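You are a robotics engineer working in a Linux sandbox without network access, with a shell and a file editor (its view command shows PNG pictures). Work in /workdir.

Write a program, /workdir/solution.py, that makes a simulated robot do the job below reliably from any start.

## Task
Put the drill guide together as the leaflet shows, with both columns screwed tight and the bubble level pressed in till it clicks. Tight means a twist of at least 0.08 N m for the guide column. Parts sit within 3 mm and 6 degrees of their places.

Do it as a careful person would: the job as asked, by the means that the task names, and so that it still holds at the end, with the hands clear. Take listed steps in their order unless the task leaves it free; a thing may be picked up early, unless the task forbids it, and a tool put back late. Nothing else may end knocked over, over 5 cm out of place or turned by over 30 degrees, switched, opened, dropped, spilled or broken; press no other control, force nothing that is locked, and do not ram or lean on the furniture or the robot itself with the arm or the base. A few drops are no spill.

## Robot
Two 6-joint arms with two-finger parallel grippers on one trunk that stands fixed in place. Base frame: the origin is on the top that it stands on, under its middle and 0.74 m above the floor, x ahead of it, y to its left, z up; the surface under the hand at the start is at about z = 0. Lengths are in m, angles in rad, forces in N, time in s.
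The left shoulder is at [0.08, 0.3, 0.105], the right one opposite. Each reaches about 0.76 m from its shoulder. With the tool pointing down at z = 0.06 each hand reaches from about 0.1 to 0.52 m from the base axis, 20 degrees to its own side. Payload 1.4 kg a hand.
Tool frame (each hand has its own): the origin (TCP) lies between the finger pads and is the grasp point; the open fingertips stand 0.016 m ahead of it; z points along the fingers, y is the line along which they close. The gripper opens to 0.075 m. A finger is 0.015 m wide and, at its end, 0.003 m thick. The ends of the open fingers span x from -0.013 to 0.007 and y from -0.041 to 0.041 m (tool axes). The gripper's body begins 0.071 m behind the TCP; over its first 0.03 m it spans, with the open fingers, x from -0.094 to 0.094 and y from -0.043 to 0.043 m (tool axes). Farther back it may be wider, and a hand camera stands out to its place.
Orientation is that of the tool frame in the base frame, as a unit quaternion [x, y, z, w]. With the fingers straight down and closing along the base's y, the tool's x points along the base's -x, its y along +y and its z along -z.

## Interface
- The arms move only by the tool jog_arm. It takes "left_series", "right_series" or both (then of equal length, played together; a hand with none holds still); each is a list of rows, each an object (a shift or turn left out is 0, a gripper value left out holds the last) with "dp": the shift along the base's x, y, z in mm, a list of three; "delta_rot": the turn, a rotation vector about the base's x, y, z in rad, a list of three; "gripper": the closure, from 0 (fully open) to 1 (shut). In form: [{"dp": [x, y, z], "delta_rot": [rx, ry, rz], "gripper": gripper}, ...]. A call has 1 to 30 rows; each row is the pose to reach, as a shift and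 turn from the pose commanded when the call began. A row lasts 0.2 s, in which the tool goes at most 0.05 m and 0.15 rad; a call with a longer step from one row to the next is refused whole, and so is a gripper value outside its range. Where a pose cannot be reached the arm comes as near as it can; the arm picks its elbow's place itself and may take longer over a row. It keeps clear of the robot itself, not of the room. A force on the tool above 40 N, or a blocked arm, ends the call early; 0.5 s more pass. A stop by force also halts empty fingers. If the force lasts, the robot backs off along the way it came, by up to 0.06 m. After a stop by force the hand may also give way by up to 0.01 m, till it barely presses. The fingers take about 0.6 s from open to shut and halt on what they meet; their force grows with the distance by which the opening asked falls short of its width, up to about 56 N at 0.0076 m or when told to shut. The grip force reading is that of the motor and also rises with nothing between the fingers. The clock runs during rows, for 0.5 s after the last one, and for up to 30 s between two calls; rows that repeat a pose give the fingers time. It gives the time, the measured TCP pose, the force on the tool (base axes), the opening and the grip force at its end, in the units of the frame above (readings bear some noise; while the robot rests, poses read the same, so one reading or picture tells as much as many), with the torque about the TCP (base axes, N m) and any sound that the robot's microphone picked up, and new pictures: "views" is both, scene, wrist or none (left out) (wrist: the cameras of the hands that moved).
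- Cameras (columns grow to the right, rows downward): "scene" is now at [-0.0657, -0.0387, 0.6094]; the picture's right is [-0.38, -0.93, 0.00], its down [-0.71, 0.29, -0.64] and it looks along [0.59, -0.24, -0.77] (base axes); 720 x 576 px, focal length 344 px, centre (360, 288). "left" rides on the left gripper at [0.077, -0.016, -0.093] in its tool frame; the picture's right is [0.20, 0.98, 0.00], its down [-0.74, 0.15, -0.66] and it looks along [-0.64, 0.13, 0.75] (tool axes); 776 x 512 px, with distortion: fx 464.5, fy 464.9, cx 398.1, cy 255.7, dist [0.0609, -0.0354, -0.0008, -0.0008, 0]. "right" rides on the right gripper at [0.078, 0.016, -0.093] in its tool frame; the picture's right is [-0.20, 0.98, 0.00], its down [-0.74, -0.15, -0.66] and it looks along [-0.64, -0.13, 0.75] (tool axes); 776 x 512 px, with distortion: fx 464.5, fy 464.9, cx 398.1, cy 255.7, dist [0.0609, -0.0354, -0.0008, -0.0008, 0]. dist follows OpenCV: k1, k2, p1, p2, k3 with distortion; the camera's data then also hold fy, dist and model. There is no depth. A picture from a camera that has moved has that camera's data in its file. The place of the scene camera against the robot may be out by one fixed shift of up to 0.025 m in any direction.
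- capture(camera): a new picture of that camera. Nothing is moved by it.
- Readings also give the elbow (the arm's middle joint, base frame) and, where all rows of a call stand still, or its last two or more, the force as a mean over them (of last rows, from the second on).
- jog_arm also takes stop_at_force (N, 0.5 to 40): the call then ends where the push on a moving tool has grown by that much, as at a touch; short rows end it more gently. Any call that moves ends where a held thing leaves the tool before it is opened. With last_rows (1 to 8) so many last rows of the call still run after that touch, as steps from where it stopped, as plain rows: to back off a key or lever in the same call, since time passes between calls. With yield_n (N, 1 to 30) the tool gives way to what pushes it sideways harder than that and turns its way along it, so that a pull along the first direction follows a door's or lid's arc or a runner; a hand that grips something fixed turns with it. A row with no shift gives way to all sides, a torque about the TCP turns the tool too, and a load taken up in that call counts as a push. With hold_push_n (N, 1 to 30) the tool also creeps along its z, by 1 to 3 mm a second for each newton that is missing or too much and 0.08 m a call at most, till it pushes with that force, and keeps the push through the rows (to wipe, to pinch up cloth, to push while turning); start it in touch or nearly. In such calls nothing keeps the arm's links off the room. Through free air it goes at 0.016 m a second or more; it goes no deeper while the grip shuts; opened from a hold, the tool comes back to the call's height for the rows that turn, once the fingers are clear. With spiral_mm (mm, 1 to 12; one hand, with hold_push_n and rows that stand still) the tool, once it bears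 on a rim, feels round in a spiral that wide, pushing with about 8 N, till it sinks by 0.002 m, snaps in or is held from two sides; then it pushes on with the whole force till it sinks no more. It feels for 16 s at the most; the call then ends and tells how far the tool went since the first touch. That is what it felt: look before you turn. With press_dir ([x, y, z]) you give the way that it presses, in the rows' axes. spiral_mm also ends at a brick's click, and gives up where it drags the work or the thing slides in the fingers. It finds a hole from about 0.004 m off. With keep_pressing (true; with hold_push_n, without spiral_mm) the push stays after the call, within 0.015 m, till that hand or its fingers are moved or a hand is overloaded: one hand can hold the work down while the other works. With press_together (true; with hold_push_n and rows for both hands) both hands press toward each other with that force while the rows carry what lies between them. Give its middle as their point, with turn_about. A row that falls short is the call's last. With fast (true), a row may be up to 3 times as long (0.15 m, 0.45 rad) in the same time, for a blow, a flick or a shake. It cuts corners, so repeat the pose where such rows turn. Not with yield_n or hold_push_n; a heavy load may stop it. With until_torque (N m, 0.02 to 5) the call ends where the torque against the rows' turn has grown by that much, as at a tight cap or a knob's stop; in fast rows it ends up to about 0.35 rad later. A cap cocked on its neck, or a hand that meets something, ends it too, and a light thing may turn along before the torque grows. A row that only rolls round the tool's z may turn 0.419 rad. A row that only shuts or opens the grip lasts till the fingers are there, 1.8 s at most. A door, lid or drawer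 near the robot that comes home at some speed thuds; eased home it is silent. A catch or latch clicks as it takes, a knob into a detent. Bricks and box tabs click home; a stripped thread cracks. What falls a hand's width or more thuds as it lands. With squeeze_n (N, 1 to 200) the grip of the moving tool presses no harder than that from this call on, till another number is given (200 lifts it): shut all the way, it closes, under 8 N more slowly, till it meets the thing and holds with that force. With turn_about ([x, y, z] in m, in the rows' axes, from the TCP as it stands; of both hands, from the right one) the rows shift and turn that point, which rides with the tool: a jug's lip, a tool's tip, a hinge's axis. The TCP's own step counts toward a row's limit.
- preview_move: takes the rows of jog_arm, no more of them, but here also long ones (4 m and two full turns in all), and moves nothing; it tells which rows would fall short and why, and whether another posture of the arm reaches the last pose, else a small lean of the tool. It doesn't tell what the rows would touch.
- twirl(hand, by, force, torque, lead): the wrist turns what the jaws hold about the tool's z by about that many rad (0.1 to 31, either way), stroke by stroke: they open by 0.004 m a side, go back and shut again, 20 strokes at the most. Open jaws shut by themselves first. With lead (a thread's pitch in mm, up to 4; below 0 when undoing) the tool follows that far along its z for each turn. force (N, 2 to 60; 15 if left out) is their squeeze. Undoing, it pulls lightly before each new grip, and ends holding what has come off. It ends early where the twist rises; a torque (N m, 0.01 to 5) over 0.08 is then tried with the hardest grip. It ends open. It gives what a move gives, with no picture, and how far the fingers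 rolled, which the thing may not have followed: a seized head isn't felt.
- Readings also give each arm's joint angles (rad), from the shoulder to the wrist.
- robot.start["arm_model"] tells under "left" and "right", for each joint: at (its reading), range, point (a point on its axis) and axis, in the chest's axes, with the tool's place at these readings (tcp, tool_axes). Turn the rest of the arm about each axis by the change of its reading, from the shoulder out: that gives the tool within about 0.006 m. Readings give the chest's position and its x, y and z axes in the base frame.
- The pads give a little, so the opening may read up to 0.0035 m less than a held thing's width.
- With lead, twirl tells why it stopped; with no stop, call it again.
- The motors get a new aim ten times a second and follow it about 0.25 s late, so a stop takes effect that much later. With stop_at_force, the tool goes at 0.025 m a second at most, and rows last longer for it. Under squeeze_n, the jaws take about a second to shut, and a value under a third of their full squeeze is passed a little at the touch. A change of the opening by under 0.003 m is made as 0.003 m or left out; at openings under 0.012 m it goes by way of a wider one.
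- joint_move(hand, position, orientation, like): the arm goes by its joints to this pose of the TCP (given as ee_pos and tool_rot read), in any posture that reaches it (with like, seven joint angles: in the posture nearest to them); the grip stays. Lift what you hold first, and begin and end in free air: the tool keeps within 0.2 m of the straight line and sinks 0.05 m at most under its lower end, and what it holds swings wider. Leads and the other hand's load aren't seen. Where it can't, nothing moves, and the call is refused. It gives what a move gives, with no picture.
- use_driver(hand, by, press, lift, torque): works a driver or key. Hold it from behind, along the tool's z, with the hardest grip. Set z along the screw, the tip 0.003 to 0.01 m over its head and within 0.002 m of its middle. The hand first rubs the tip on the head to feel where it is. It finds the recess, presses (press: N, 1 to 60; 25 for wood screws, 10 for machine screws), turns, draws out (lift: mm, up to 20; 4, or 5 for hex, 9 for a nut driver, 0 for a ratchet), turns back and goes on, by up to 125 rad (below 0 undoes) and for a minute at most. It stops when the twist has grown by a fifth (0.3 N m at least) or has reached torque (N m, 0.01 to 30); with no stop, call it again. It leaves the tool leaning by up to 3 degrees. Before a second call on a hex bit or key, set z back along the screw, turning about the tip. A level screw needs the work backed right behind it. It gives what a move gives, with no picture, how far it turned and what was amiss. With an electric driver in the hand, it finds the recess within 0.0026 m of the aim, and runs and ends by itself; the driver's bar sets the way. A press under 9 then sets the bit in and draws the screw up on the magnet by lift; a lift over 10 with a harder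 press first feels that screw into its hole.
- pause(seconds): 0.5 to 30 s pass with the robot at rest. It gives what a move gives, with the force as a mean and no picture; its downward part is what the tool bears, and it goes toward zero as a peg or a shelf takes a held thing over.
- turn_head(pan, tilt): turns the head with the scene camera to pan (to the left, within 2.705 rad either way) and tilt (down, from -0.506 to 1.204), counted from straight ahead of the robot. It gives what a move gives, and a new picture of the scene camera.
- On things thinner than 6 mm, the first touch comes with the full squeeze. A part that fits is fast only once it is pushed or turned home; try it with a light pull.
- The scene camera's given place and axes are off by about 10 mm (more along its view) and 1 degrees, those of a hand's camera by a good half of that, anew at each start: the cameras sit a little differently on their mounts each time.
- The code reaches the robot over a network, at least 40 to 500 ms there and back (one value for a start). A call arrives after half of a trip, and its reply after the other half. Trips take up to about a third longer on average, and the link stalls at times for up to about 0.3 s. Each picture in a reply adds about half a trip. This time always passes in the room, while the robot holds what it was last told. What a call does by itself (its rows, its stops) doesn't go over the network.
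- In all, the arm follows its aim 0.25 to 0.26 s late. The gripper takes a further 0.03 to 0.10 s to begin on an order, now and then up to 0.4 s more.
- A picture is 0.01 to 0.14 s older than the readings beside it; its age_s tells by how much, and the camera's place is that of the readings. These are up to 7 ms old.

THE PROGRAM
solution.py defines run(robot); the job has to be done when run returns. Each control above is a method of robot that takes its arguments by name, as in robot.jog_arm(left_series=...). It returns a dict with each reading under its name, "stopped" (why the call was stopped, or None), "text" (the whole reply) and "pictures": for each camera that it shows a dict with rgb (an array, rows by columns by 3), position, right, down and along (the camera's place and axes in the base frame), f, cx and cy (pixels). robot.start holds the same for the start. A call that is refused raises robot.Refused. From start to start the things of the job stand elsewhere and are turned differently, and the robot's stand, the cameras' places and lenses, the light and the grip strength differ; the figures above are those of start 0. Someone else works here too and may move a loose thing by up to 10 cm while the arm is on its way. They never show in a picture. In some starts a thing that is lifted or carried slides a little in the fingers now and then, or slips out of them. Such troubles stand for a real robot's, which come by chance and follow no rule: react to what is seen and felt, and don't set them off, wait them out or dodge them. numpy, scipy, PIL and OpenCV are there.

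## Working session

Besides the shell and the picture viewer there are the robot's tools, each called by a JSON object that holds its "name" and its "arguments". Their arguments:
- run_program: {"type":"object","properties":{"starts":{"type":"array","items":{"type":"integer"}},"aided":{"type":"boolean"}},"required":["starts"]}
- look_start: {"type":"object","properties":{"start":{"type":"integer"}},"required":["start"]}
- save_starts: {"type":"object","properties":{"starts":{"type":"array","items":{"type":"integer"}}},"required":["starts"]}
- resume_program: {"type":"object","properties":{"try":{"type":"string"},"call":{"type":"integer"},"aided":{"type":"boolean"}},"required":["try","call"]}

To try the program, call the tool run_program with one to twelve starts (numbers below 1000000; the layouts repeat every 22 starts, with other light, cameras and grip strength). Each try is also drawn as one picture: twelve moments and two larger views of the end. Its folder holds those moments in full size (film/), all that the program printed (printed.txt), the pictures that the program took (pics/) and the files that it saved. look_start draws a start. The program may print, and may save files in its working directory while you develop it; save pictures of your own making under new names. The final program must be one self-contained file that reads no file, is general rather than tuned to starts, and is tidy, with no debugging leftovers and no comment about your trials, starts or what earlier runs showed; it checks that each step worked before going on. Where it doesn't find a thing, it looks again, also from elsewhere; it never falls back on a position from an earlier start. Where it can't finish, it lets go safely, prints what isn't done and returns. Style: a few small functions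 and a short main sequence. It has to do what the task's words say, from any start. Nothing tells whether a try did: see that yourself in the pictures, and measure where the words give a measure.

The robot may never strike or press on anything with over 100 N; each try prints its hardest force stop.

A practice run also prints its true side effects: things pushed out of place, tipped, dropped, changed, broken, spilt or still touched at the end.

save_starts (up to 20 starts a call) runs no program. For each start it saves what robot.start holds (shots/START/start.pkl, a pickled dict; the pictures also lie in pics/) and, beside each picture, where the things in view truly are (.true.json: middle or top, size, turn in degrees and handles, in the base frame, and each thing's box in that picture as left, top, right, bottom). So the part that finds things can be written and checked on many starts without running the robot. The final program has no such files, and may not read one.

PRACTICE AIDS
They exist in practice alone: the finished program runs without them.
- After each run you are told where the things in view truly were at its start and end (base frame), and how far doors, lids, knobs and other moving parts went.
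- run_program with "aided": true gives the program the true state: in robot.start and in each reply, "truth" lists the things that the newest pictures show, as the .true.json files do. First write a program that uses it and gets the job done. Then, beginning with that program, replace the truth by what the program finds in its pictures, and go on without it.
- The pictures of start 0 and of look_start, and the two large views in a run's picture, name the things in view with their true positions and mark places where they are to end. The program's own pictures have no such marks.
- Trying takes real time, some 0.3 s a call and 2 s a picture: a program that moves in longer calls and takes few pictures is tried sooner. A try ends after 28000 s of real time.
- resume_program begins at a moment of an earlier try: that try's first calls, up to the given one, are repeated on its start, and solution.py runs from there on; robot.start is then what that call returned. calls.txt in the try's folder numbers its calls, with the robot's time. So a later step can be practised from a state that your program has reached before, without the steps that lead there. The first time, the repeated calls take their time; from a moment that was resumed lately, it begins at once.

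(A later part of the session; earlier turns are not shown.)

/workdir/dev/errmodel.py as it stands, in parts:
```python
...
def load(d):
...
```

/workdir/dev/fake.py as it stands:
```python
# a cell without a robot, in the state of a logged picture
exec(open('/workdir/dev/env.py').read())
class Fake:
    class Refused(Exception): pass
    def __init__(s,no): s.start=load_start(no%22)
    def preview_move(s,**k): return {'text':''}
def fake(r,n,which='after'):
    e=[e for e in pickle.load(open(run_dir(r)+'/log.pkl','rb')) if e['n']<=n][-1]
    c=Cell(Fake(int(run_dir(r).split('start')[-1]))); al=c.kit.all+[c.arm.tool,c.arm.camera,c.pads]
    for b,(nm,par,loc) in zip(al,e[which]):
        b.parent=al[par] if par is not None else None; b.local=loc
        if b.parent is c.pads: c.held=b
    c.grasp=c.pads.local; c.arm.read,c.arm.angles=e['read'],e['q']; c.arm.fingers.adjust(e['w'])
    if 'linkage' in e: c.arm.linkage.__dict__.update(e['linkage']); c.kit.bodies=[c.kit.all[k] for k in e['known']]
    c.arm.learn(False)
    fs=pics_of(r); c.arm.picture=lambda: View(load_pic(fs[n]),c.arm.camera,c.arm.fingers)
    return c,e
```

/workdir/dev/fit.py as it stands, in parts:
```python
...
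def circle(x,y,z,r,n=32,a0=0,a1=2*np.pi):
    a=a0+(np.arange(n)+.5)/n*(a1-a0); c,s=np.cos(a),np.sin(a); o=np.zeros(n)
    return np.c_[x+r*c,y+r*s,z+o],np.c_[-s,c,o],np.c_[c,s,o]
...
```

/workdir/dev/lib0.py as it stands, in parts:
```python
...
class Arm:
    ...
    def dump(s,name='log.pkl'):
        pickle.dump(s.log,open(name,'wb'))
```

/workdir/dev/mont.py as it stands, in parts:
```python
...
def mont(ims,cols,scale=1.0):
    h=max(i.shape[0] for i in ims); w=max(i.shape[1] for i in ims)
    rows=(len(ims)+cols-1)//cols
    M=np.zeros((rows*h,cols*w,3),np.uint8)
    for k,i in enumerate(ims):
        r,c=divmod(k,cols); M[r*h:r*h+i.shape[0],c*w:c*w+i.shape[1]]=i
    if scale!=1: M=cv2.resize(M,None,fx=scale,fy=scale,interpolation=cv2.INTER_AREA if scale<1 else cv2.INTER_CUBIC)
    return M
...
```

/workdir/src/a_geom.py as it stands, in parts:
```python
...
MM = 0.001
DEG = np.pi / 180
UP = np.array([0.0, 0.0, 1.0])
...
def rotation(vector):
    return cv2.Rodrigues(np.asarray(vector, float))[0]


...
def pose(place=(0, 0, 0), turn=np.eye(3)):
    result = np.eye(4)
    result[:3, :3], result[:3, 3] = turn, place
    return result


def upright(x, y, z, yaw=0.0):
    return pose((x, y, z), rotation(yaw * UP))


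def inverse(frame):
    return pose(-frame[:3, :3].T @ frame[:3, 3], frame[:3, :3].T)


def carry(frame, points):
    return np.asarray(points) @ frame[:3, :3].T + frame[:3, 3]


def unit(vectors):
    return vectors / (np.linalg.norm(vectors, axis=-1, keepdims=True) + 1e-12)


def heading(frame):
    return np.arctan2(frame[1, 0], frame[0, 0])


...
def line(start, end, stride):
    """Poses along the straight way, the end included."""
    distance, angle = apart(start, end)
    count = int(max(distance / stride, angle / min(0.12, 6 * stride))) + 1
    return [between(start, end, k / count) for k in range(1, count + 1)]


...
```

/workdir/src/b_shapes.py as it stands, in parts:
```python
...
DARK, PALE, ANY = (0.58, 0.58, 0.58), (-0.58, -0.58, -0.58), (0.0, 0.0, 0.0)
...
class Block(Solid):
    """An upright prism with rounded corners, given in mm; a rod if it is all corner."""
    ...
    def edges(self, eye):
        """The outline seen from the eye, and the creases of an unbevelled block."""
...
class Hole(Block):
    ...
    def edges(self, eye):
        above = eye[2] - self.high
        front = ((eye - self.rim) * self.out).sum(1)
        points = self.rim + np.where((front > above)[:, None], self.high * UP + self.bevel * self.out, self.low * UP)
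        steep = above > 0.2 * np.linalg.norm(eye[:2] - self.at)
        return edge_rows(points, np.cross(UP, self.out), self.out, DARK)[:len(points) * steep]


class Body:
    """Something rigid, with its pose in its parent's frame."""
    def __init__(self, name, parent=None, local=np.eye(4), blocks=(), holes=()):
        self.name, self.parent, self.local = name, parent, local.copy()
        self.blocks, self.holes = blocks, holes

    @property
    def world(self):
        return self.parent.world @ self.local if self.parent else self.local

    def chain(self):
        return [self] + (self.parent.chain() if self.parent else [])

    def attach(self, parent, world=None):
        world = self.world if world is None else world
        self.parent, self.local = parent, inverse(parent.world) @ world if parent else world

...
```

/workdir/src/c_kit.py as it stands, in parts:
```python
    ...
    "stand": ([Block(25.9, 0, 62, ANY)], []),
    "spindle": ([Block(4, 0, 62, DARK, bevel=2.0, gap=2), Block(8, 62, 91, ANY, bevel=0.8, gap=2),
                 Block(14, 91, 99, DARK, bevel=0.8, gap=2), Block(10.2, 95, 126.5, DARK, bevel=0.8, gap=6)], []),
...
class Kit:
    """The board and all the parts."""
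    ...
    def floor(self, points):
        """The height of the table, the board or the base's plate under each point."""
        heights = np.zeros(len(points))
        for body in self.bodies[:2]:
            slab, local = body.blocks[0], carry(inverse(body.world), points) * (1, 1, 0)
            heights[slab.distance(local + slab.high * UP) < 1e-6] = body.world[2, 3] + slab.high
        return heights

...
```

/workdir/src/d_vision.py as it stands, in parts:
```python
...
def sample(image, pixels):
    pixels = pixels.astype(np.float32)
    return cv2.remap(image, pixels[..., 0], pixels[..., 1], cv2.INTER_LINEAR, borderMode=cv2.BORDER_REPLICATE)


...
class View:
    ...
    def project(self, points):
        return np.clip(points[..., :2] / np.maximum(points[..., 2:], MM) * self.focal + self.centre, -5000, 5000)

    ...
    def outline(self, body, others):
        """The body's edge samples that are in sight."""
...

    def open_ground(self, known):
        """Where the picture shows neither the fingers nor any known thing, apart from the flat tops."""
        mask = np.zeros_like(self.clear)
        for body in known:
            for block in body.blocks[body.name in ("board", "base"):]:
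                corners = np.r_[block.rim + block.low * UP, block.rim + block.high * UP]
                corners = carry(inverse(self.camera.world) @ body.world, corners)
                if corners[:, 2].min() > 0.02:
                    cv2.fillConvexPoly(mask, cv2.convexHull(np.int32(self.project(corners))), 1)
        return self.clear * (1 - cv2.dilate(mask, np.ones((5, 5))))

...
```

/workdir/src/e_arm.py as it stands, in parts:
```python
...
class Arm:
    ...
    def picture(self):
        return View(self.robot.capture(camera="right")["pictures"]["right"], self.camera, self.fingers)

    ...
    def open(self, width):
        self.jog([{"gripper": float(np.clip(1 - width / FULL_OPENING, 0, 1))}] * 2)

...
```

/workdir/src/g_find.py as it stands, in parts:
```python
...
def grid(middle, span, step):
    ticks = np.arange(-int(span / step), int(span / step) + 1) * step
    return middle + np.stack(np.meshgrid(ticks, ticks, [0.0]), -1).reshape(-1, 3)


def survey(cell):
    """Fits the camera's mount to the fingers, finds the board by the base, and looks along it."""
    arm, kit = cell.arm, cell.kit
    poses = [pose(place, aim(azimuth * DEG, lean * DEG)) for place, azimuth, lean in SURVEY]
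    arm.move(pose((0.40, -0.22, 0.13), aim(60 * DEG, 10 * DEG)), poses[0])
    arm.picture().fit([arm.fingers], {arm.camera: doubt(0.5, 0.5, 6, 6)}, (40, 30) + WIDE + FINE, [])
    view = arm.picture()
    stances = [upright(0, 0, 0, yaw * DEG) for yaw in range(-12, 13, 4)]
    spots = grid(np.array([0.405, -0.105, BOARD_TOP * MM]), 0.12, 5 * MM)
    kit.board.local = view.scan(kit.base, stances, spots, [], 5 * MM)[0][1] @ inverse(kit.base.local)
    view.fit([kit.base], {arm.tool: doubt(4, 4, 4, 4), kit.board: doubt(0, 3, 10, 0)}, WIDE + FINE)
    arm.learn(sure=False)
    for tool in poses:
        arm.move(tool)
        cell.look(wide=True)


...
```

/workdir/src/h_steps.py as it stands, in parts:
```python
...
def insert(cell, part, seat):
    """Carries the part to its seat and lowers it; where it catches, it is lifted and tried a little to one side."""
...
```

{"name": "run_program", "arguments": {"starts": [0,3,4,5,6,8,9,10], "aided": true}}

```text
start 0: the program ran to its end; ended at 196 s after 145 calls; force stops 0; side effects: none; picture: runs/022_start0/film.png
truly, at the start (base frame, m): drill guide base middle [0.415, -0.108, 0.033], turned -4.0 degrees; guide bushing middle [0.195, -0.185, 0.026], turned -4.0 degrees; fence pin middle [0.247, -0.189, 0.033], turned -4.0 degrees; fence pin middle [0.293, -0.192, 0.033], turned -4.0 degrees; return spring middle [0.226, -0.123, 0.047], turned -4.0 degrees; return spring middle [0.291, -0.127, 0.047], turned -4.0 degrees; guide carriage middle [0.592, -0.161, 0.024], turned -4.0 degrees; drill spindle middle [0.617, -0.082, 0.079], turned -4.0 degrees; bubble level middle [0.549, -0.215, 0.02], turned -4.0 degrees; guide column middle [0.193, -0.058, 0.087], turned -4.0 degrees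; guide column middle [0.268, -0.063, 0.087], turned -4.0 degrees; drill guide leaflet middle [0.451, 0.154, 0.133], turned 9.0 degrees; drill guide parts board middle [0.413, -0.137, 0.013], turned -4.0 degrees; bit stand middle [0.617, -0.083, 0.043], turned -4.0 degrees
truly, at the end (base frame, m): drill guide base middle [0.415, -0.108, 0.033], turned -4.0 degrees; guide bushing middle [0.228, -0.161, 0.026], turned -4.0 degrees; fence pin middle [0.247, -0.189, 0.033], turned -4.0 degrees; fence pin middle [0.293, -0.192, 0.033], turned -4.0 degrees; return spring middle [0.275, -0.085, 0.024], turned -34.0 degrees; return spring middle [0.29, -0.127, 0.047], turned -5.0 degrees; guide carriage middle [0.568, -0.158, 0.024], turned -4.0 degrees; drill spindle middle [0.54, -0.084, 0.023], turned -103.0 degrees; bubble level middle [0.471, -0.173, 0.02], turned -6.0 degrees; guide column middle [0.193, -0.058, 0.087], turned -4.0 degrees; guide column middle [0.431, -0.19, 0.04], turned 20.0 degrees; drill guide parts board middle [0.413, -0.137, 0.013], turned -4.0 degrees; drill guide leaflet middle [0.451, 0.154, 0.133], turned 9.0 degrees; bit stand middle [0.617, -0.083, 0.043], turned -4.0 degrees
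real 304 cpu 24 pics 61

start 3: the program ran to its end; ended at 198 s after 145 calls; force stops 0; side effects: none; picture: runs/022_start3/film.png
truly, at the start (base frame, m): drill guide base middle [0.409, -0.118, 0.033], turned 0.0 degrees; guide bushing middle [0.195, -0.212, 0.026], turned 0.0 degrees; fence pin middle [0.247, -0.211, 0.033], turned 0.0 degrees; fence pin middle [0.293, -0.211, 0.033], turned 0.0 degrees; return spring middle [0.221, -0.147, 0.047], turned 0.0 degrees; return spring middle [0.286, -0.147, 0.047], turned 0.0 degrees; guide carriage middle [0.589, -0.159, 0.024], turned 0.0 degrees; drill spindle middle [0.609, -0.079, 0.079], turned 0.0 degrees; bubble level middle [0.55, -0.216, 0.02], turned 0.0 degrees; guide column middle [0.184, -0.085, 0.087], turned 0.0 degrees; guide column middle [0.259, -0.084, 0.087], turned 0.0 degrees; drill guide leaflet middle [0.425, 0.13, 0.133], turned 16.0 degrees; drill guide parts board middle [0.409, -0.148, 0.013], turned 0.0 degrees; bit stand middle [0.609, -0.079, 0.043], turned 0.0 degrees
truly, at the end (base frame, m): drill guide base middle [0.409, -0.118, 0.033], turned 0.0 degrees; guide bushing middle [0.191, -0.216, 0.027], turned -10.0 degrees; fence pin middle [0.247, -0.211, 0.033], turned 0.0 degrees; fence pin middle [0.292, -0.211, 0.033], turned -9.0 degrees; return spring middle [0.221, -0.147, 0.047], turned 0.0 degrees; return spring middle [0.286, -0.147, 0.047], turned 0.0 degrees; guide carriage middle [0.568, -0.159, 0.024], turned 0.0 degrees; drill spindle middle [0.527, -0.114, 0.035], turned -120.0 degrees; bubble level middle [0.423, -0.209, 0.02], turned 6.0 degrees; guide column middle [0.184, -0.085, 0.087], turned 0.0 degrees; guide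 column middle [0.337, -0.012, 0.008], turned -82.0 degrees; drill guide parts board middle [0.409, -0.148, 0.013], turned 0.0 degrees; drill guide leaflet middle [0.425, 0.131, 0.133], turned 16.0 degrees; bit stand middle [0.61, -0.079, 0.043], turned 1.0 degrees
real 301 cpu 25 pics 61

start 4: the program ran to its end; ended at 183 s after 145 calls; force stops 0; side effects: none; picture: runs/022_start4/film.png
truly, at the start (base frame, m): drill guide base middle [0.403, -0.122, 0.033], turned -1.0 degrees; return spring middle [0.279, -0.146, 0.047], turned -1.0 degrees; guide carriage middle [0.582, -0.168, 0.024], turned -1.0 degrees; bubble level middle [0.54, -0.223, 0.02], turned -1.0 degrees; guide column middle [0.179, -0.081, 0.087], turned -1.0 degrees; drill guide leaflet middle [0.442, 0.156, 0.133], turned 4.0 degrees; drill guide parts board middle [0.402, -0.152, 0.013], turned -1.0 degrees; bit stand middle [0.604, -0.089, 0.043], turned -1.0 degrees; battery parts board middle [0.466, 0.091, -0.188], turned 0.0 degrees
truly, at the end (base frame, m): drill guide base middle [0.403, -0.122, 0.033], turned -1.0 degrees; fence pin middle [0.283, -0.211, 0.033], turned -2.0 degrees; return spring middle [0.279, -0.146, 0.047], turned -1.0 degrees; guide carriage middle [0.572, -0.171, 0.024], turned -1.0 degrees; drill spindle middle [0.609, -0.312, 0.012], turned 7.0 degrees; bubble level middle [0.466, -0.21, 0.02], turned 64.0 degrees; guide column middle [0.342, -0.091, 0.05], turned -92.0 degrees; drill guide parts board middle [0.402, -0.152, 0.013], turned -1.0 degrees; drill guide leaflet middle [0.442, 0.156, 0.133], turned 4.0 degrees; bit stand middle [0.604, -0.089, 0.043], turned -1.0 degrees; battery parts board middle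 [0.466, 0.091, -0.188], turned 0.0 degrees
real 299 cpu 25 pics 61

start 5: the program ran to its end; ended at 177 s after 146 calls; force stops 0; side effects: none; picture: runs/022_start5/film.png
truly, at the start (base frame, m): drill guide base middle [0.404, -0.102, 0.033], turned 3.0 degrees; guide bushing middle [0.194, -0.204, 0.026], turned 3.0 degrees; fence pin middle [0.246, -0.202, 0.033], turned 3.0 degrees; fence pin middle [0.292, -0.199, 0.033], turned 3.0 degrees; return spring middle [0.218, -0.139, 0.047], turned 3.0 degrees; return spring middle [0.283, -0.136, 0.047], turned 3.0 degrees; guide carriage middle [0.586, -0.134, 0.024], turned 3.0 degrees; drill spindle middle [0.602, -0.053, 0.079], turned 3.0 degrees; bubble level middle [0.549, -0.192, 0.02], turned 3.0 degrees; guide column middle [0.178, -0.078, 0.087], turned 3.0 degrees; guide column middle [0.253, -0.074, 0.087], turned 3.0 degrees; drill guide leaflet middle [0.459, 0.148, 0.133], turned 5.0 degrees; drill guide parts board middle [0.406, -0.132, 0.013], turned 3.0 degrees; bit stand middle [0.602, -0.054, 0.043], turned 3.0 degrees
truly, at the end (base frame, m): drill guide base middle [0.404, -0.102, 0.033], turned 3.0 degrees; guide bushing middle [0.271, -0.166, 0.025], turned 3.0 degrees; fence pin middle [0.246, -0.202, 0.033], turned 3.0 degrees; fence pin middle [0.33, -0.173, 0.018], turned -57.0 degrees; return spring middle [0.218, -0.139, 0.047], turned 5.0 degrees; return spring middle [0.283, -0.136, 0.047], turned 3.0 degrees; guide carriage middle [0.578, -0.135, 0.024], turned 5.0 degrees; drill spindle middle [0.58, -0.19, 0.031], turned 60.0 degrees; bubble level middle [0.468, -0.158, 0.02], turned 8.0 degrees; guide column middle [0.178, -0.078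, 0.087], turned 3.0 degrees; guide column middle [0.363, -0.081, 0.05], turned 90.0 degrees; drill guide parts board middle [0.406, -0.132, 0.013], turned 3.0 degrees; drill guide leaflet middle [0.459, 0.148, 0.133], turned 5.0 degrees; bit stand middle [0.602, -0.054, 0.043], turned 3.0 degrees
real 310 cpu 24 pics 61

start 6: the program ran to its end; ended at 172 s after 139 calls; force stops 0; side effects: none; picture: runs/022_start6/film.png
truly, at the start (base frame, m): drill guide base middle [0.406, -0.114, 0.033], turned 0.0 degrees; guide bushing middle [0.191, -0.206, 0.026], turned 0.0 degrees; fence pin middle [0.243, -0.206, 0.033], turned 0.0 degrees; fence pin middle [0.289, -0.206, 0.033], turned 0.0 degrees; return spring middle [0.218, -0.142, 0.047], turned 0.0 degrees; return spring middle [0.283, -0.142, 0.047], turned 0.0 degrees; guide carriage middle [0.586, -0.156, 0.024], turned 0.0 degrees; drill spindle middle [0.606, -0.075, 0.079], turned 0.0 degrees; bubble level middle [0.546, -0.212, 0.02], turned 0.0 degrees; guide column middle [0.181, -0.079, 0.087], turned 0.0 degrees; guide column middle [0.256, -0.079, 0.087], turned 0.0 degrees; drill guide parts board middle [0.406, -0.144, 0.013], turned 0.0 degrees; drill guide leaflet middle [0.475, 0.163, 0.133], turned -5.0 degrees; bit stand middle [0.606, -0.076, 0.043], turned 0.0 degrees
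truly, at the end (base frame, m): drill guide base middle [0.406, -0.114, 0.033], turned 0.0 degrees; guide bushing middle [0.185, -0.205, 0.027], turned -38.0 degrees; fence pin middle [0.242, -0.206, 0.033], turned 0.0 degrees; fence pin middle [0.327, -0.18, 0.033], turned -2.0 degrees; return spring middle [0.218, -0.142, 0.047], turned -2.0 degrees; return spring middle [0.283, -0.142, 0.047], turned 0.0 degrees; guide carriage middle [0.579, -0.158, 0.024], turned 0.0 degrees; drill spindle middle [0.603, -0.039, 0.023], turned 71.0 degrees; bubble level middle [0.595, -0.2, 0.02], turned 1.0 degrees; guide column middle [0.181, -0.079, 0.087], turned 0.0 degrees; guide column middle [0.362, -0.092, 0.05], turned -92.0 degrees; drill guide parts board middle [0.405, -0.144, 0.013], turned 0.0 degrees; drill guide leaflet middle [0.475, 0.163, 0.133], turned -5.0 degrees; bit stand middle [0.606, -0.076, 0.043], turned 0.0 degrees
real 291 cpu 25 pics 58

start 8: the program ran to its end; ended at 225 s after 146 calls; force stops 0; side effects: none; picture: runs/022_start8/film.png
truly, at the start (base frame, m): drill guide base middle [0.404, -0.096, 0.033], turned -4.0 degrees; guide bushing middle [0.183, -0.172, 0.026], turned -4.0 degrees; fence pin middle [0.235, -0.176, 0.033], turned -4.0 degrees; fence pin middle [0.281, -0.179, 0.033], turned -4.0 degrees; return spring middle [0.215, -0.11, 0.047], turned -4.0 degrees; return spring middle [0.28, -0.115, 0.047], turned -4.0 degrees; guide carriage middle [0.581, -0.151, 0.024], turned -4.0 degrees; drill spindle middle [0.607, -0.072, 0.079], turned -4.0 degrees; bubble level middle [0.537, -0.204, 0.02], turned -4.0 degrees; guide column middle [0.183, -0.045, 0.087], turned -4.0 degrees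; guide column middle [0.257, -0.05, 0.087], turned -4.0 degrees; drill guide leaflet middle [0.508, 0.154, 0.133], turned 10.0 degrees; drill guide parts board middle [0.402, -0.126, 0.013], turned -4.0 degrees; bit stand middle [0.607, -0.073, 0.043], turned -4.0 degrees
truly, at the end (base frame, m): drill guide base middle [0.404, -0.096, 0.033], turned -4.0 degrees; guide bushing middle [0.231, -0.138, 0.026], turned 12.0 degrees; fence pin middle [0.235, -0.176, 0.033], turned -4.0 degrees; fence pin middle [0.281, -0.179, 0.033], turned -14.0 degrees; return spring middle [0.215, -0.11, 0.047], turned -4.0 degrees; return spring middle [0.28, -0.115, 0.047], turned -4.0 degrees; guide carriage middle [0.553, -0.145, 0.024], turned -5.0 degrees; drill spindle middle [0.541, -0.099, 0.023], turned -110.0 degrees; bubble level middle [0.456, -0.159, 0.02], turned -9.0 degrees; guide column middle [0.183, -0.045, 0.087], turned -4.0 degrees; guide column middle [0.319, -0.215, 0.02], turned -163.0 degrees; drill guide parts board middle [0.402, -0.126, 0.013], turned -4.0 degrees; drill guide leaflet middle [0.508, 0.154, 0.133], turned 10.0 degrees; bit stand middle [0.607, -0.073, 0.043], turned -4.0 degrees
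real 340 cpu 24 pics 61

start 9: the program ran to its end; ended at 172 s after 147 calls; force stops 0; side effects: none; picture: runs/022_start9/film.png
truly, at the start (base frame, m): drill guide base middle [0.405, -0.109, 0.033], turned -1.0 degrees; guide bushing middle [0.188, -0.196, 0.026], turned -1.0 degrees; fence pin middle [0.24, -0.197, 0.033], turned -1.0 degrees; fence pin middle [0.286, -0.198, 0.033], turned -1.0 degrees; return spring middle [0.216, -0.133, 0.047], turned -1.0 degrees; return spring middle [0.281, -0.134, 0.047], turned -1.0 degrees; guide carriage middle [0.584, -0.155, 0.024], turned -1.0 degrees; drill spindle middle [0.605, -0.074, 0.079], turned -1.0 degrees; bubble level middle [0.543, -0.21, 0.02], turned -1.0 degrees; guide column middle [0.181, -0.069, 0.087], turned -1.0 degrees; guide column middle [0.256, -0.071, 0.087], turned -1.0 degrees; drill guide leaflet middle [0.491, 0.137, 0.133], turned 4.0 degrees; drill guide parts board middle [0.404, -0.139, 0.013], turned -1.0 degrees; bit stand middle [0.606, -0.075, 0.043], turned -1.0 degrees
truly, at the end (base frame, m): drill guide base middle [0.406, -0.11, 0.033], turned -1.0 degrees; guide bushing middle [0.114, -0.151, 0.012], turned -12.0 degrees; fence pin middle [0.244, -0.198, 0.033], turned 3.0 degrees; fence pin middle [0.29, -0.199, 0.033], turned 8.0 degrees; return spring middle [0.248, -0.097, 0.025], turned -57.0 degrees; return spring middle [0.285, -0.134, 0.047], turned -9.0 degrees; guide carriage middle [0.577, -0.156, 0.024], turned -1.0 degrees; drill spindle middle [0.608, -0.075, 0.079], turned -13.0 degrees; bubble level middle [0.521, -0.198, 0.02], turned 0.0 degrees; guide column middle [0.184, -0.07, 0.087], turned 0.0 degrees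; guide column middle [0.242, -0.155, 0.024], turned -34.0 degrees; drill guide parts board middle [0.408, -0.139, 0.013], turned -1.0 degrees; drill guide leaflet middle [0.491, 0.137, 0.133], turned 4.0 degrees; bit stand middle [0.608, -0.075, 0.043], turned -1.0 degrees
real 262 cpu 24 pics 61

start 10: the program ran to its end; ended at 212 s after 145 calls; force stops 0; side effects: none; picture: runs/022_start10/film.png
truly, at the start (base frame, m): drill guide base middle [0.416, -0.114, 0.033], turned -3.0 degrees; return spring middle [0.292, -0.136, 0.047], turned -3.0 degrees; guide carriage middle [0.594, -0.164, 0.024], turned -3.0 degrees; drill guide parts board middle [0.415, -0.144, 0.013], turned -3.0 degrees; drill guide leaflet middle [0.484, 0.119, 0.133], turned 1.0 degrees; bit stand middle [0.618, -0.085, 0.043], turned -3.0 degrees; pack bottom shell middle [0.466, 0.121, -0.183], turned 0.0 degrees; battery parts board middle [0.466, 0.091, -0.188], turned 0.0 degrees; contact carrier middle [0.631, 0.186, -0.176], turned 0.0 degrees
truly, at the end (base frame, m): drill guide base middle [0.416, -0.114, 0.033], turned -3.0 degrees; fence pin middle [0.295, -0.2, 0.033], turned -2.0 degrees; return spring middle [0.292, -0.136, 0.047], turned -3.0 degrees; guide carriage middle [0.587, -0.166, 0.024], turned -3.0 degrees; drill spindle middle [0.679, -0.223, 0.011], turned 15.0 degrees; bubble level middle [0.433, -0.195, 0.02], turned -94.0 degrees; guide column middle [0.371, -0.095, 0.05], turned -101.0 degrees; drill guide parts board middle [0.415, -0.144, 0.013], turned -3.0 degrees; drill guide leaflet middle [0.484, 0.119, 0.133], turned 1.0 degrees; bit stand middle [0.616, -0.086, 0.043], turned -4.0 degrees; pack bottom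 shell middle [0.466, 0.121, -0.183], turned 0.0 degrees; battery parts board middle [0.466, 0.091, -0.188], turned 0.0 degrees; contact carrier middle [0.631, 0.186, -0.176], turned 0.0 degrees; lithium cell middle [0.126, 0.019, -0.158], turned 0.0 degrees
real 323 cpu 25 pics 61
```

```bash
cd /workdir && grep -h TROUBLE runs/022*/trace.txt; python - <<'EOF'
import pickle,glob,cv2,sys
sys.path.insert(0,'dev'); from mont import mont
ims=[]
for s,tag in ((0,'near column'),(3,'near column'),(4,'near column'),(8,'near column'),(0,'near spring'),(5,'near pin'),(0,'near spindle'),(3,'near spindle'),(9,'near bushing')):
    d=f'runs/022_start{s}'; L=pickle.load(open(d+'/log.pkl','rb'))
    e=[e for e in L if e['tag']==tag]
    if e: ims.append(cv2.imread(f"{d}/v{e[0]['n']:03d}.jpg"))
cv2.imwrite('/tmp/m.png',mont(ims,3,0.75))
print([x for x in L[-1]['truth'] if 'spring' in x['name']][:1] if isinstance(L[-1]['truth'],list) else [x for x in L[-1]['truth']['things'] if 'spring' in x['name']][:1])
EOF
```

```text
TROUBLE the level is not where it was
[{'name': 'return spring', 'centre': [0.248, -0.097, 0.025], 'size': [0.023, 0.023, 0.07], 'yaw': -57.0, 'tilt': 87, 'foot_top_z': [0.009, 0.042]}]
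```

View /tmp/m.png

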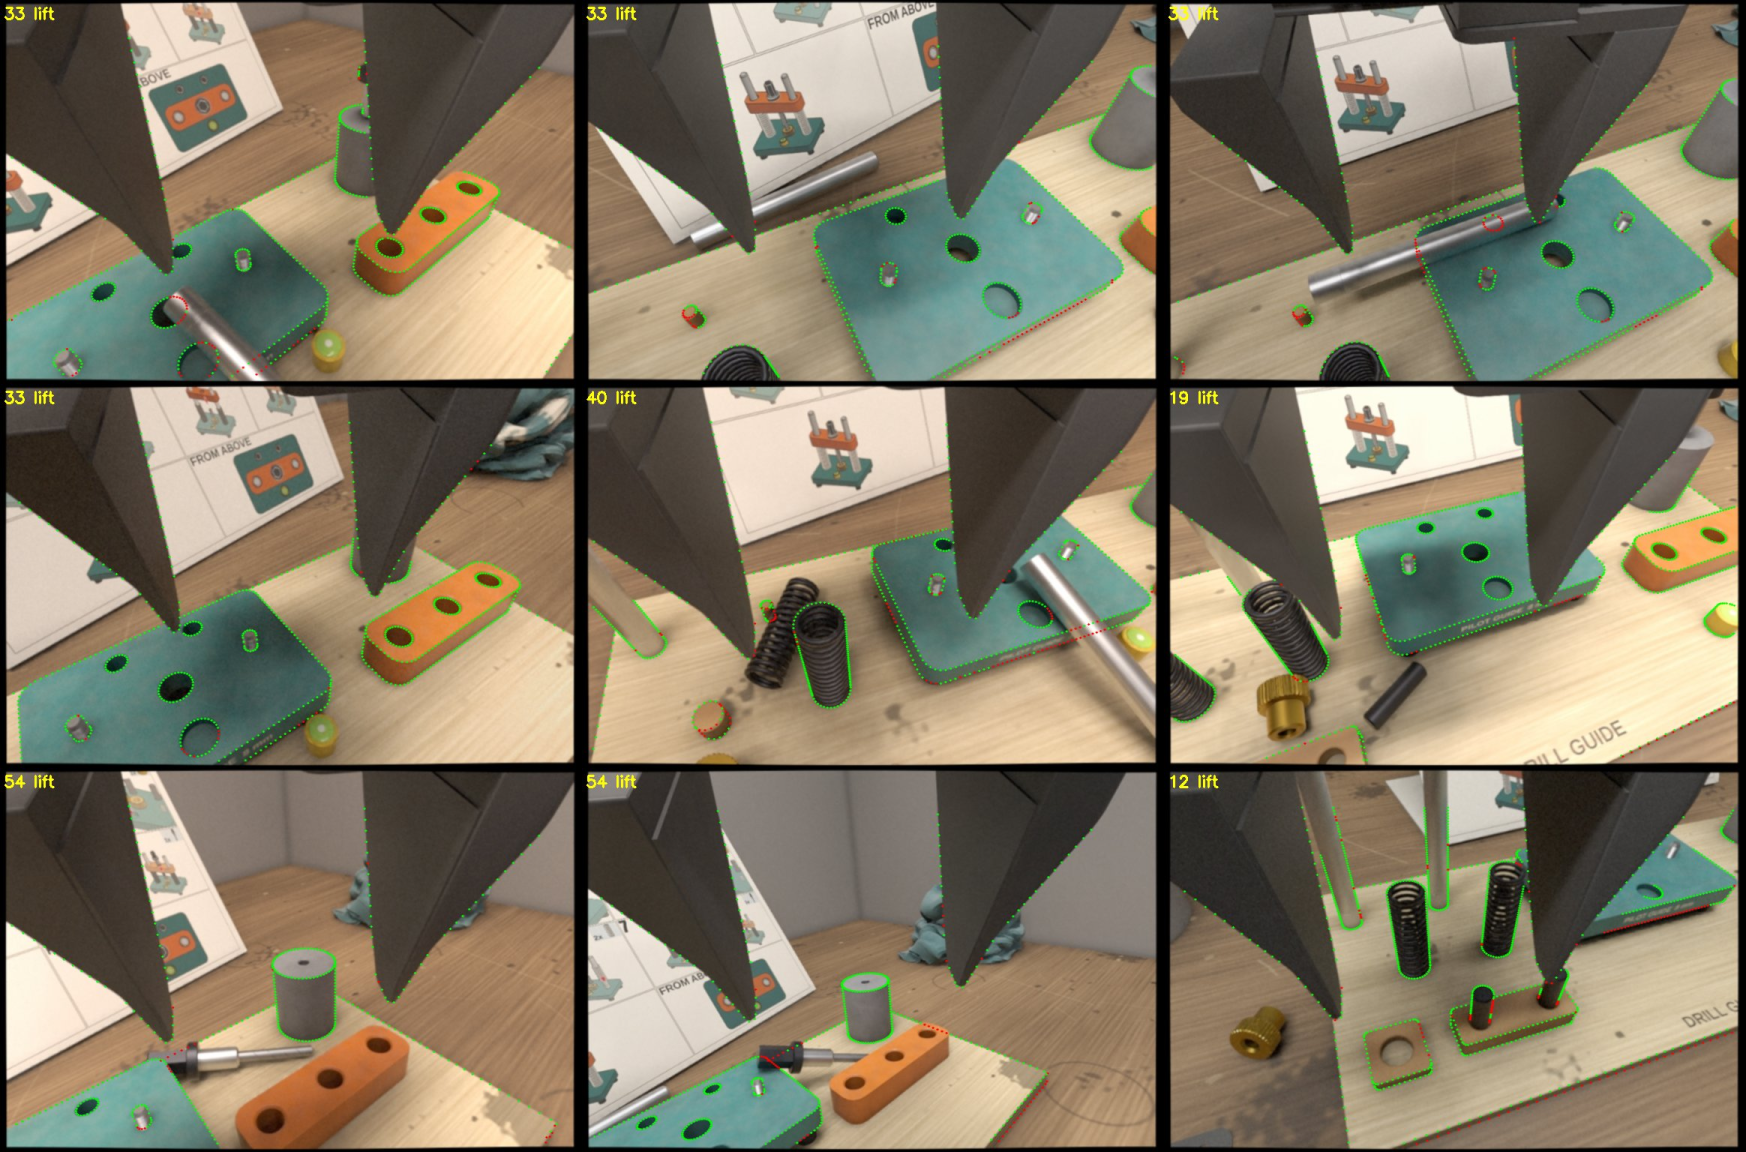

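```bash
cd /workdir && python - <<'EOF'
def sub(f,a,b):
    s=open(f).read(); assert s.count(a)==1,(f,a,s.count(a)); open(f,'w').write(s.replace(a,b))
s=open('src/d_vision.py').read()
i=s.index('    def open_ground(self')
s=s[:i]+'''    def keep(self, known):
        """Makes the view stay true when the hand moves on, and blanks out the known things but for their flat tops."""
        self.camera, mask = Body("camera", None, self.camera.world), np.zeros_like(self.clear)
        for body in known:
            for block in body.blocks[body.name in ("board", "base"):]:
                corners = np.r_[block.rim + block.low * UP, block.rim + block.high * UP]
                corners = carry(inverse(self.camera.world) @ body.world, corners)
                if corners[:, 2].min() > 0.02:
                    cv2.fillConvexPoly(mask, cv2.convexHull(np.int32(self.project(corners))), 1)
            rows = self.outline(body, known)
            pixels, normals, scale = self.pixels(body, rows)
            for pixel, along in zip(pixels, normals[:, ::-1] * (1, -1) * scale[:, None] * body.blocks[0].gap / 2):
                cv2.line(mask, *(np.int32(pixel + side * along) for side in (1, -1)), 1)
        self.clear = self.clear * (1 - cv2.dilate(mask, np.ones((5, 5))))

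    def scan(self, body, stances, spots, step):
        """The body in each stance on the spots where its outline parts the colours well, with scores, best first."""
        shade = cv2.GaussianBlur(np.log(self.rgb + 12), (0, 0), 1.5)
        eye, to_camera = self.camera.world[:3, 3], inverse(self.camera.world)
        spots = spots[sample(self.frame, self.project(carry(to_camera, spots))[None])[0] > 0]
        tiles, found = np.round(spots[:, :2] / 0.04), []
        for tile in np.unique(tiles, axis=0):
            near = spots[(tiles == tile).all(1)]
            for stance in stances:
                rows = body.edges(carry(inverse(stance), eye - near.mean(0)))
                rows = rows[(rows[:, 9:12] == body.blocks[0].tint).all(1)]
                rows = rows[::max(1, len(rows) // 50)]
                points, along = carry(stance, rows[:, :3]), rows[:, 3:6] @ stance[:3, :3].T
                across = unit(np.cross(along, points + near.mean(0) - eye))
                across *= np.sign((across * (rows[:, 6:9] @ stance[:3, :3].T)).sum(1))[:, None]
                inside, outside = (self.project(carry(to_camera, points + side * step * across + near[:, None]))
                                   for side in (-0.8, 0.8))
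                seen = np.prod([sample(self.clear, at) for at in (inside, outside, (inside + outside) / 2)], axis=0)
                contrast = sample(shade, outside) - sample(shade, inside)
                gain = contrast @ rows[0, 9:12] if rows[0, 9:12].any() else np.linalg.norm(contrast, axis=2)
                score = (np.clip(gain / 0.35, -0.5, 1) * seen).sum(1) / (0.6 * seen.sum(1) + 0.4 * len(rows))
                found.append((score.max(), pose(near[score.argmax()]) @ stance))
        return sorted(found, key=lambda option: -option[0])


'''
open('src/d_vision.py','w').write(s)
sub('src/g_find.py','spots, [], 5 * MM)','spots, 5 * MM)')
sub('src/b_shapes.py','''        self.blocks, self.holes = blocks, holes
''','''        self.blocks, self.holes = blocks, holes

    @property
    def size(self):
        """Its greatest radius and its height."""
        return max(block.radius + block.core.max() for block in self.blocks), max(block.high for block in self.blocks)

    @property
    def middle(self):
        return carry(self.world, self.size[1] / 2 * UP)
''')
open('src/g_find.py','a').write('''def stances(part):
    """The ways in which the part can rest on a flat top, with its middle over the origin."""
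    radius, height = part.size
    if part.name in ("carriage", "base"):
        return [upright(0, 0, 0, heading(part.world) + yaw * DEG) for yaw in range(-90, 90, 5)]
    turns = np.arange(0, np.pi * (1 if part.name in ("pin", "spring", "column") else 2), min(0.4, 12 * MM / height))
    return [np.eye(4)] + [pose(radius * UP, lying(turn)) @ pose(-height / 2 * UP) for turn in turns]


def lying(direction):
    """The axes of a rod that lies with its top in that direction and its x downward."""
    return rotation(direction * UP) @ rotation((0, np.pi / 2, 0))


''')
EOF
cat > dev/findtest.py <<'EOF'
exec(open('/workdir/dev/fake.py').read())
KEY=dict(bushing='bushing',pin='fence pin',level='level',column='column',spring='spring',carriage='carriage',spindle='spindle')
def things(e):
    t=e['truth'] or []
    return t.get('things',[]) if isinstance(t,dict) else t
def cases(prefix,names=None):
    "run, part index, truth centre (map frame), tilt, picture numbers"
    for d in sorted(glob.glob(f'/workdir/runs/{prefix}*')):
        r=d.split('/')[-1]; L=pickle.load(open(d+'/log.pkl','rb')); kit=Kit()
        for i,e in enumerate(L):
            if not e['tag'].startswith('here '): continue
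            name=e['tag'][5:]
            if names and name not in names: continue
            k=[k for k in set(L[i-1]['known'])-set(e['known'])][0]
            c,_=fake(r,e['n']); TB=None; 
            for f in L[:i+2]:
                for x in things(f):
                    if x['name']=='drill guide parts board': TB=upright(*x['centre'][:2],0,x['yaw']*DEG)
            M=c.kit.board.world@inverse(TB); others=[b.middle for b in c.kit.bodies if b.name==name]; best=None
            for f in L[i:i+2]+L[i+2:]:
                for x in things(f):
                    if KEY[name] in x['name'] and 'drill guide' not in x['name']:
                        p=carry(M,np.array(x['centre']))
                        if best is None and all(np.linalg.norm(p-o)>0.015 for o in others): best=(p,x['tilt'])
            if best: yield r,k,name,best[0],best[1],[f['n'] for f in L[i:i+2]]+[f['n'] for f in L if f['tag']=='sweep']
EOF
cat > /tmp/t3.py <<'EOF'
exec(open('/workdir/dev/findtest.py').read())
import pickle
C=list(cases('022')); pickle.dump(C,open('/tmp/cases.pkl','wb'))
for r,k,name,p,tilt,ns in C:
    c,e=fake(r,ns[1]); part=c.kit.all[k]; v=c.arm.picture(); v.keep(c.kit.bodies); t=time.time()
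    spots=grid(e['spot'] if 'spot' in e else p*(1,1,0),0.15,3*MM); spots[:,2]=c.kit.floor(spots)
    F=v.scan(part,stances(part),spots,3*MM); h=np.array([0,0,part.size[1]/2])
    d=[np.linalg.norm(carry(T,h)-p)/MM for s,T in F]; good=[i for i,x in enumerate(d) if x<(25 if name in('column','spindle') else 12)]; bad=[i for i,x in enumerate(d) if x>40]
    u=v.project(carry(inverse(v.camera.world),p)); vis=int(sample(v.clear,u[None,None])[0,0])
    print(r[9:],name,np.round(p*1000),'t',tilt,'vis',vis,'rank',good[:1],f"{F[good[0]][0]:.2f} d{d[good[0]]:.0f}" if good else '',f"bad {F[bad[0]][0]:.2f}",f"{time.time()-t:.0f}s",flush=True)
EOF
python /tmp/t3.py
```

```text
0 bushing [ 230. -158.   26.] t 0 vis 1 rank [0] 0.88 d1 bad 0.36 2s
0 pin [ 295. -189.   33.] t 0 vis 0 rank [14] 0.58 d5 bad 0.67 1s
0 level [ 473. -168.   20.] t 0 vis 1 rank [0] 0.91 d3 bad 0.25 1s
0 column [ 433. -186.   40.] t 108 vis 0 rank []  bad 0.55 4s
0 spring [277. -82.  24.] t 90 vis 1 rank [0] 0.79 d1 bad 0.73 1s
0 carriage [ 570. -153.   24.] t 0 vis 1 rank [0] 0.96 d2 bad 0.53 3s
0 spindle [542. -79.  23.] t 84 vis 1 rank [7] 0.68 d19 bad 0.75 11s
10 bushing [ 242. -165.   24.] t 75 vis 1 rank [0] 0.78 d1 bad 0.37 2s
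10 pin [ 300. -205.   33.] t 0 vis 0 rank [12] 0.57 d10 bad 0.69 2s
10 level [ 437. -195.   20.] t 180 vis 1 rank [0] 1.00 d1 bad 0.42 2s
10 column [371. -97.  50.] t 90 vis 1 rank [0] 0.87 d2 bad 0.83 6s
10 spring [ 256. -136.   47.] t 0 vis 1 rank [0] 1.00 d2 bad 0.68 2s
10 carriage [ 590. -159.   24.] t 0 vis 1 rank [0] 0.95 d2 bad 0.55 6s
10 spindle [ 684. -213.   11.] t 84 vis 1 rank [59] 0.52 d17 bad 0.73 13s
3 bushing [ 198. -228.   27.] t 43 vis 0 rank [9] 0.35 d8 bad 0.40 2s
3 pin [ 299. -218.   33.] t 0 vis 0 rank [15] 0.58 d6 bad 0.66 1s
3 level [ 513. -191.   20.] t 0 vis 1 rank [0] 0.99 d2 bad 0.37 1s
3 column [333. -17.   8.] t 90 vis 1 rank [0] 0.87 d8 bad 0.82 5s
3 spring [ 224. -158.   47.] t 0 vis 1 rank [0] 0.95 d3 bad 0.68 2s
3 carriage [ 571. -150.   24.] t 0 vis 1 rank [0] 0.94 d2 bad 0.49 4s
3 spindle [ 528. -108.   35.] t 71 vis 1 rank [15] 0.62 d13 bad 0.69 12s
4 bushing [ 234. -181.   25.] t 90 vis 1 rank [0] 0.79 d3 bad 0.19 2s
4 pin [ 289. -218.   33.] t 0 vis 0 rank [19] 0.59 d4 bad 0.67 1s
4 level [ 472. -207.   20.] t 180 vis 1 rank [0] 1.00 d1 bad 0.14 1s
4 column [342. -95.  50.] t 90 vis 1 rank [0] 0.90 d4 bad 0.70 4s
4 spring [ 217. -156.   47.] t 0 vis 1 rank [0] 0.93 d4 bad 0.67 1s
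4 carriage [ 576. -162.   24.] t 0 vis 1 rank [0] 0.89 d3 bad 0.58 4s
4 spindle [ 620. -301.   12.] t 79 vis 0 rank []  bad 0.66 12s
5 bushing [ 269. -151.   25.] t 90 vis 1 rank [0] 0.80 d4 bad 0.26 2s
5 pin [ 328. -161.   18.] t 90 vis 1 rank [0] 1.00 d1 bad 0.66 1s
5 level [ 467. -154.   20.] t 0 vis 1 rank [0] 0.92 d3 bad 0.33 2s
5 column [366. -71.  50.] t 90 vis 1 rank [0] 0.87 d1 bad 0.71 6s
5 spring [ 218. -122.   47.] t 0 vis 1 rank [0] 0.92 d5 bad 0.86 2s
5 carriage [ 578. -139.   24.] t 0 vis 1 rank [0] 0.97 d1 bad 0.49 4s
5 spindle [ 577. -192.   31.] t 99 vis 1 rank [0] 0.77 d6 bad 0.74 12s
6 bushing [ 181. -204.   27.] t 43 vis 0 rank [0] 0.58 d3 bad 0.17 2s
6 pin [ 323. -182.   33.] t 0 vis 1 rank [0] 0.98 d2 bad 0.47 1s
6 level [ 591. -207.   20.] t 0 vis 1 rank [0] 0.90 d2 bad 0.30 2s
6 column [360. -95.  50.] t 90 vis 1 rank [0] 0.91 d1 bad 0.83 5s
6 spring [ 215. -142.   47.] t 0 vis 1 rank [0] 0.98 d4 bad 0.64 2s
6 carriage [ 576. -165.   24.] t 0 vis 1 rank [0] 0.98 d1 bad 0.48 4s
6 spindle [603. -47.  23.] t 84 vis 0 rank [174] 0.42 d22 bad 0.62 11s
8 bushing [ 228. -123.   26.] t 0 vis 1 rank [0] 0.87 d2 bad 0.38 2s
8 pin [ 275. -168.   33.] t 0 vis 0 rank [14] 0.58 d3 bad 0.66 1s
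8 level [ 451. -161.   20.] t 0 vis 1 rank [0] 0.87 d1 bad 0.41 1s
8 column [ 311. -206.   20.] t 90 vis 0 rank []  bad 0.71 5s
8 spring [215. -94.  47.] t 0 vis 1 rank [0] 0.81 d4 bad 0.65 1s
8 carriage [ 549. -154.   24.] t 0 vis 1 rank [0] 0.98 d1 bad 0.48 4s
8 spindle [ 540. -107.   23.] t 84 vis 1 rank [7] 0.66 d11 bad 0.70 13s
9 bushing [ 108. -136.   12.] t 75 vis 1 rank [0] 0.88 d3 bad 0.25 2s
9 pin [ 281. -193.   33.] t 0 vis 0 rank [17] 0.50 d2 bad 0.67 1s
9 level [ 512. -204.   20.] t 0 vis 1 rank [0] 0.93 d3 bad 0.41 1s
9 column [ 229. -142.   25.] t 86 vis 0 rank []  bad 0.71 4s
9 spring [244. -89.  26.] t 87 vis 1 rank [0] 0.88 d3 bad 0.64 1s
9 carriage [ 570. -165.   24.] t 0 vis 1 rank [0] 0.97 d2 bad 0.48 3s
9 spindle [605. -85.  79.] t 1 vis 0 rank [6] 0.67 d9 bad 0.73 9s
```

```bash
cd /workdir && python - <<'EOF'
def sub(f,a,b):
    s=open(f).read(); assert s.count(a)==1,(f,a,s.count(a)); open(f,'w').write(s.replace(a,b))
sub('src/d_vision.py','''                rows = rows[(rows[:, 9:12] == body.blocks[0].tint).all(1)]
''','''                rows = rows[rows[:, 9:12].any(1) | (body.name in ("column", "spindle"))]
''')
sub('src/d_vision.py','''                gain = contrast @ rows[0, 9:12] if rows[0, 9:12].any() else np.linalg.norm(contrast, axis=2)
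''','''                gain = np.where(rows[:, 9:12].any(1), (contrast * rows[:, 9:12]).sum(2), np.linalg.norm(contrast, axis=2))
''')
sub('src/c_kit.py','Block(4, 0, 62, DARK, bevel=2.0, gap=2)','Block(4, 0, 62, ANY, bevel=2.0, gap=2)')
EOF
cat > /tmp/t4.py <<'EOF'
exec(open('/workdir/dev/findtest.py').read())
C=pickle.load(open('/tmp/cases.pkl','rb')); ims=[]
for r,k,name,p,tilt,ns in C:
    if (r[9:],name) not in (('0','pin'),('10','column'),('3','column'),('5','spring'),('0','spring'),('0','spindle'),('3','spindle'),('8','spindle'),('6','column')): continue
    c,e=fake(r,ns[1]); part=c.kit.all[k]; v=c.arm.picture(); v.keep(c.kit.bodies); t=time.time()
    spots=grid(e['spot'],0.15,3*MM); spots[:,2]=c.kit.floor(spots)
    F=v.scan(part,stances(part),spots,3*MM); h=np.array([0,0,part.size[1]/2])
    d=[np.linalg.norm(carry(T,h)-p)/MM for s,T in F]; good=[i for i,x in enumerate(d) if x<(25 if name in('column','spindle') else 12)]; bad=[i for i,x in enumerate(d) if x>40]
    print(r,name,good[:1],F[good[0]][0],F[bad[0]][0])
    im=(v.rgb[:,:,::-1]*(0.5+0.5*v.clear[...,None])).astype(np.uint8).copy()
    for i,col in ((good[0],(0,255,0)),(bad[0],(0,0,255))):
        part.attach(None,F[i][1]); rows=part.edges(carry(inverse(part.world),v.camera.world[:3,3]))
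        for u in v.pixels(part,rows)[0]: cv2.circle(im,tuple(map(int,u)),1,col,-1)
    ims.append(im[::-1,::-1])
cv2.imwrite('/tmp/m.png',mont(ims,3,0.7))
EOF
python /tmp/t4.py
```

```text
022_start0 pin [14] 0.5813953488372093 0.6737588652482269
022_start0 spring [0] 0.7904613327980041 0.7299687664727775
022_start0 spindle [0] 0.8115747297348087 0.747257248986335
022_start10 column [0] 0.8737185511013428 0.8283964130236603
022_start3 column [0] 0.8677840561607917 0.8184906036242262
022_start3 spindle [0] 0.8260986685849956 0.7188264774267005
022_start5 spring [0] 0.9177773760404416 0.8573098455156598
022_start6 column [0] 0.9138173618270468 0.8285632010690177
022_start8 spindle [0] 0.7354389856297445 0.7179803268937683
```

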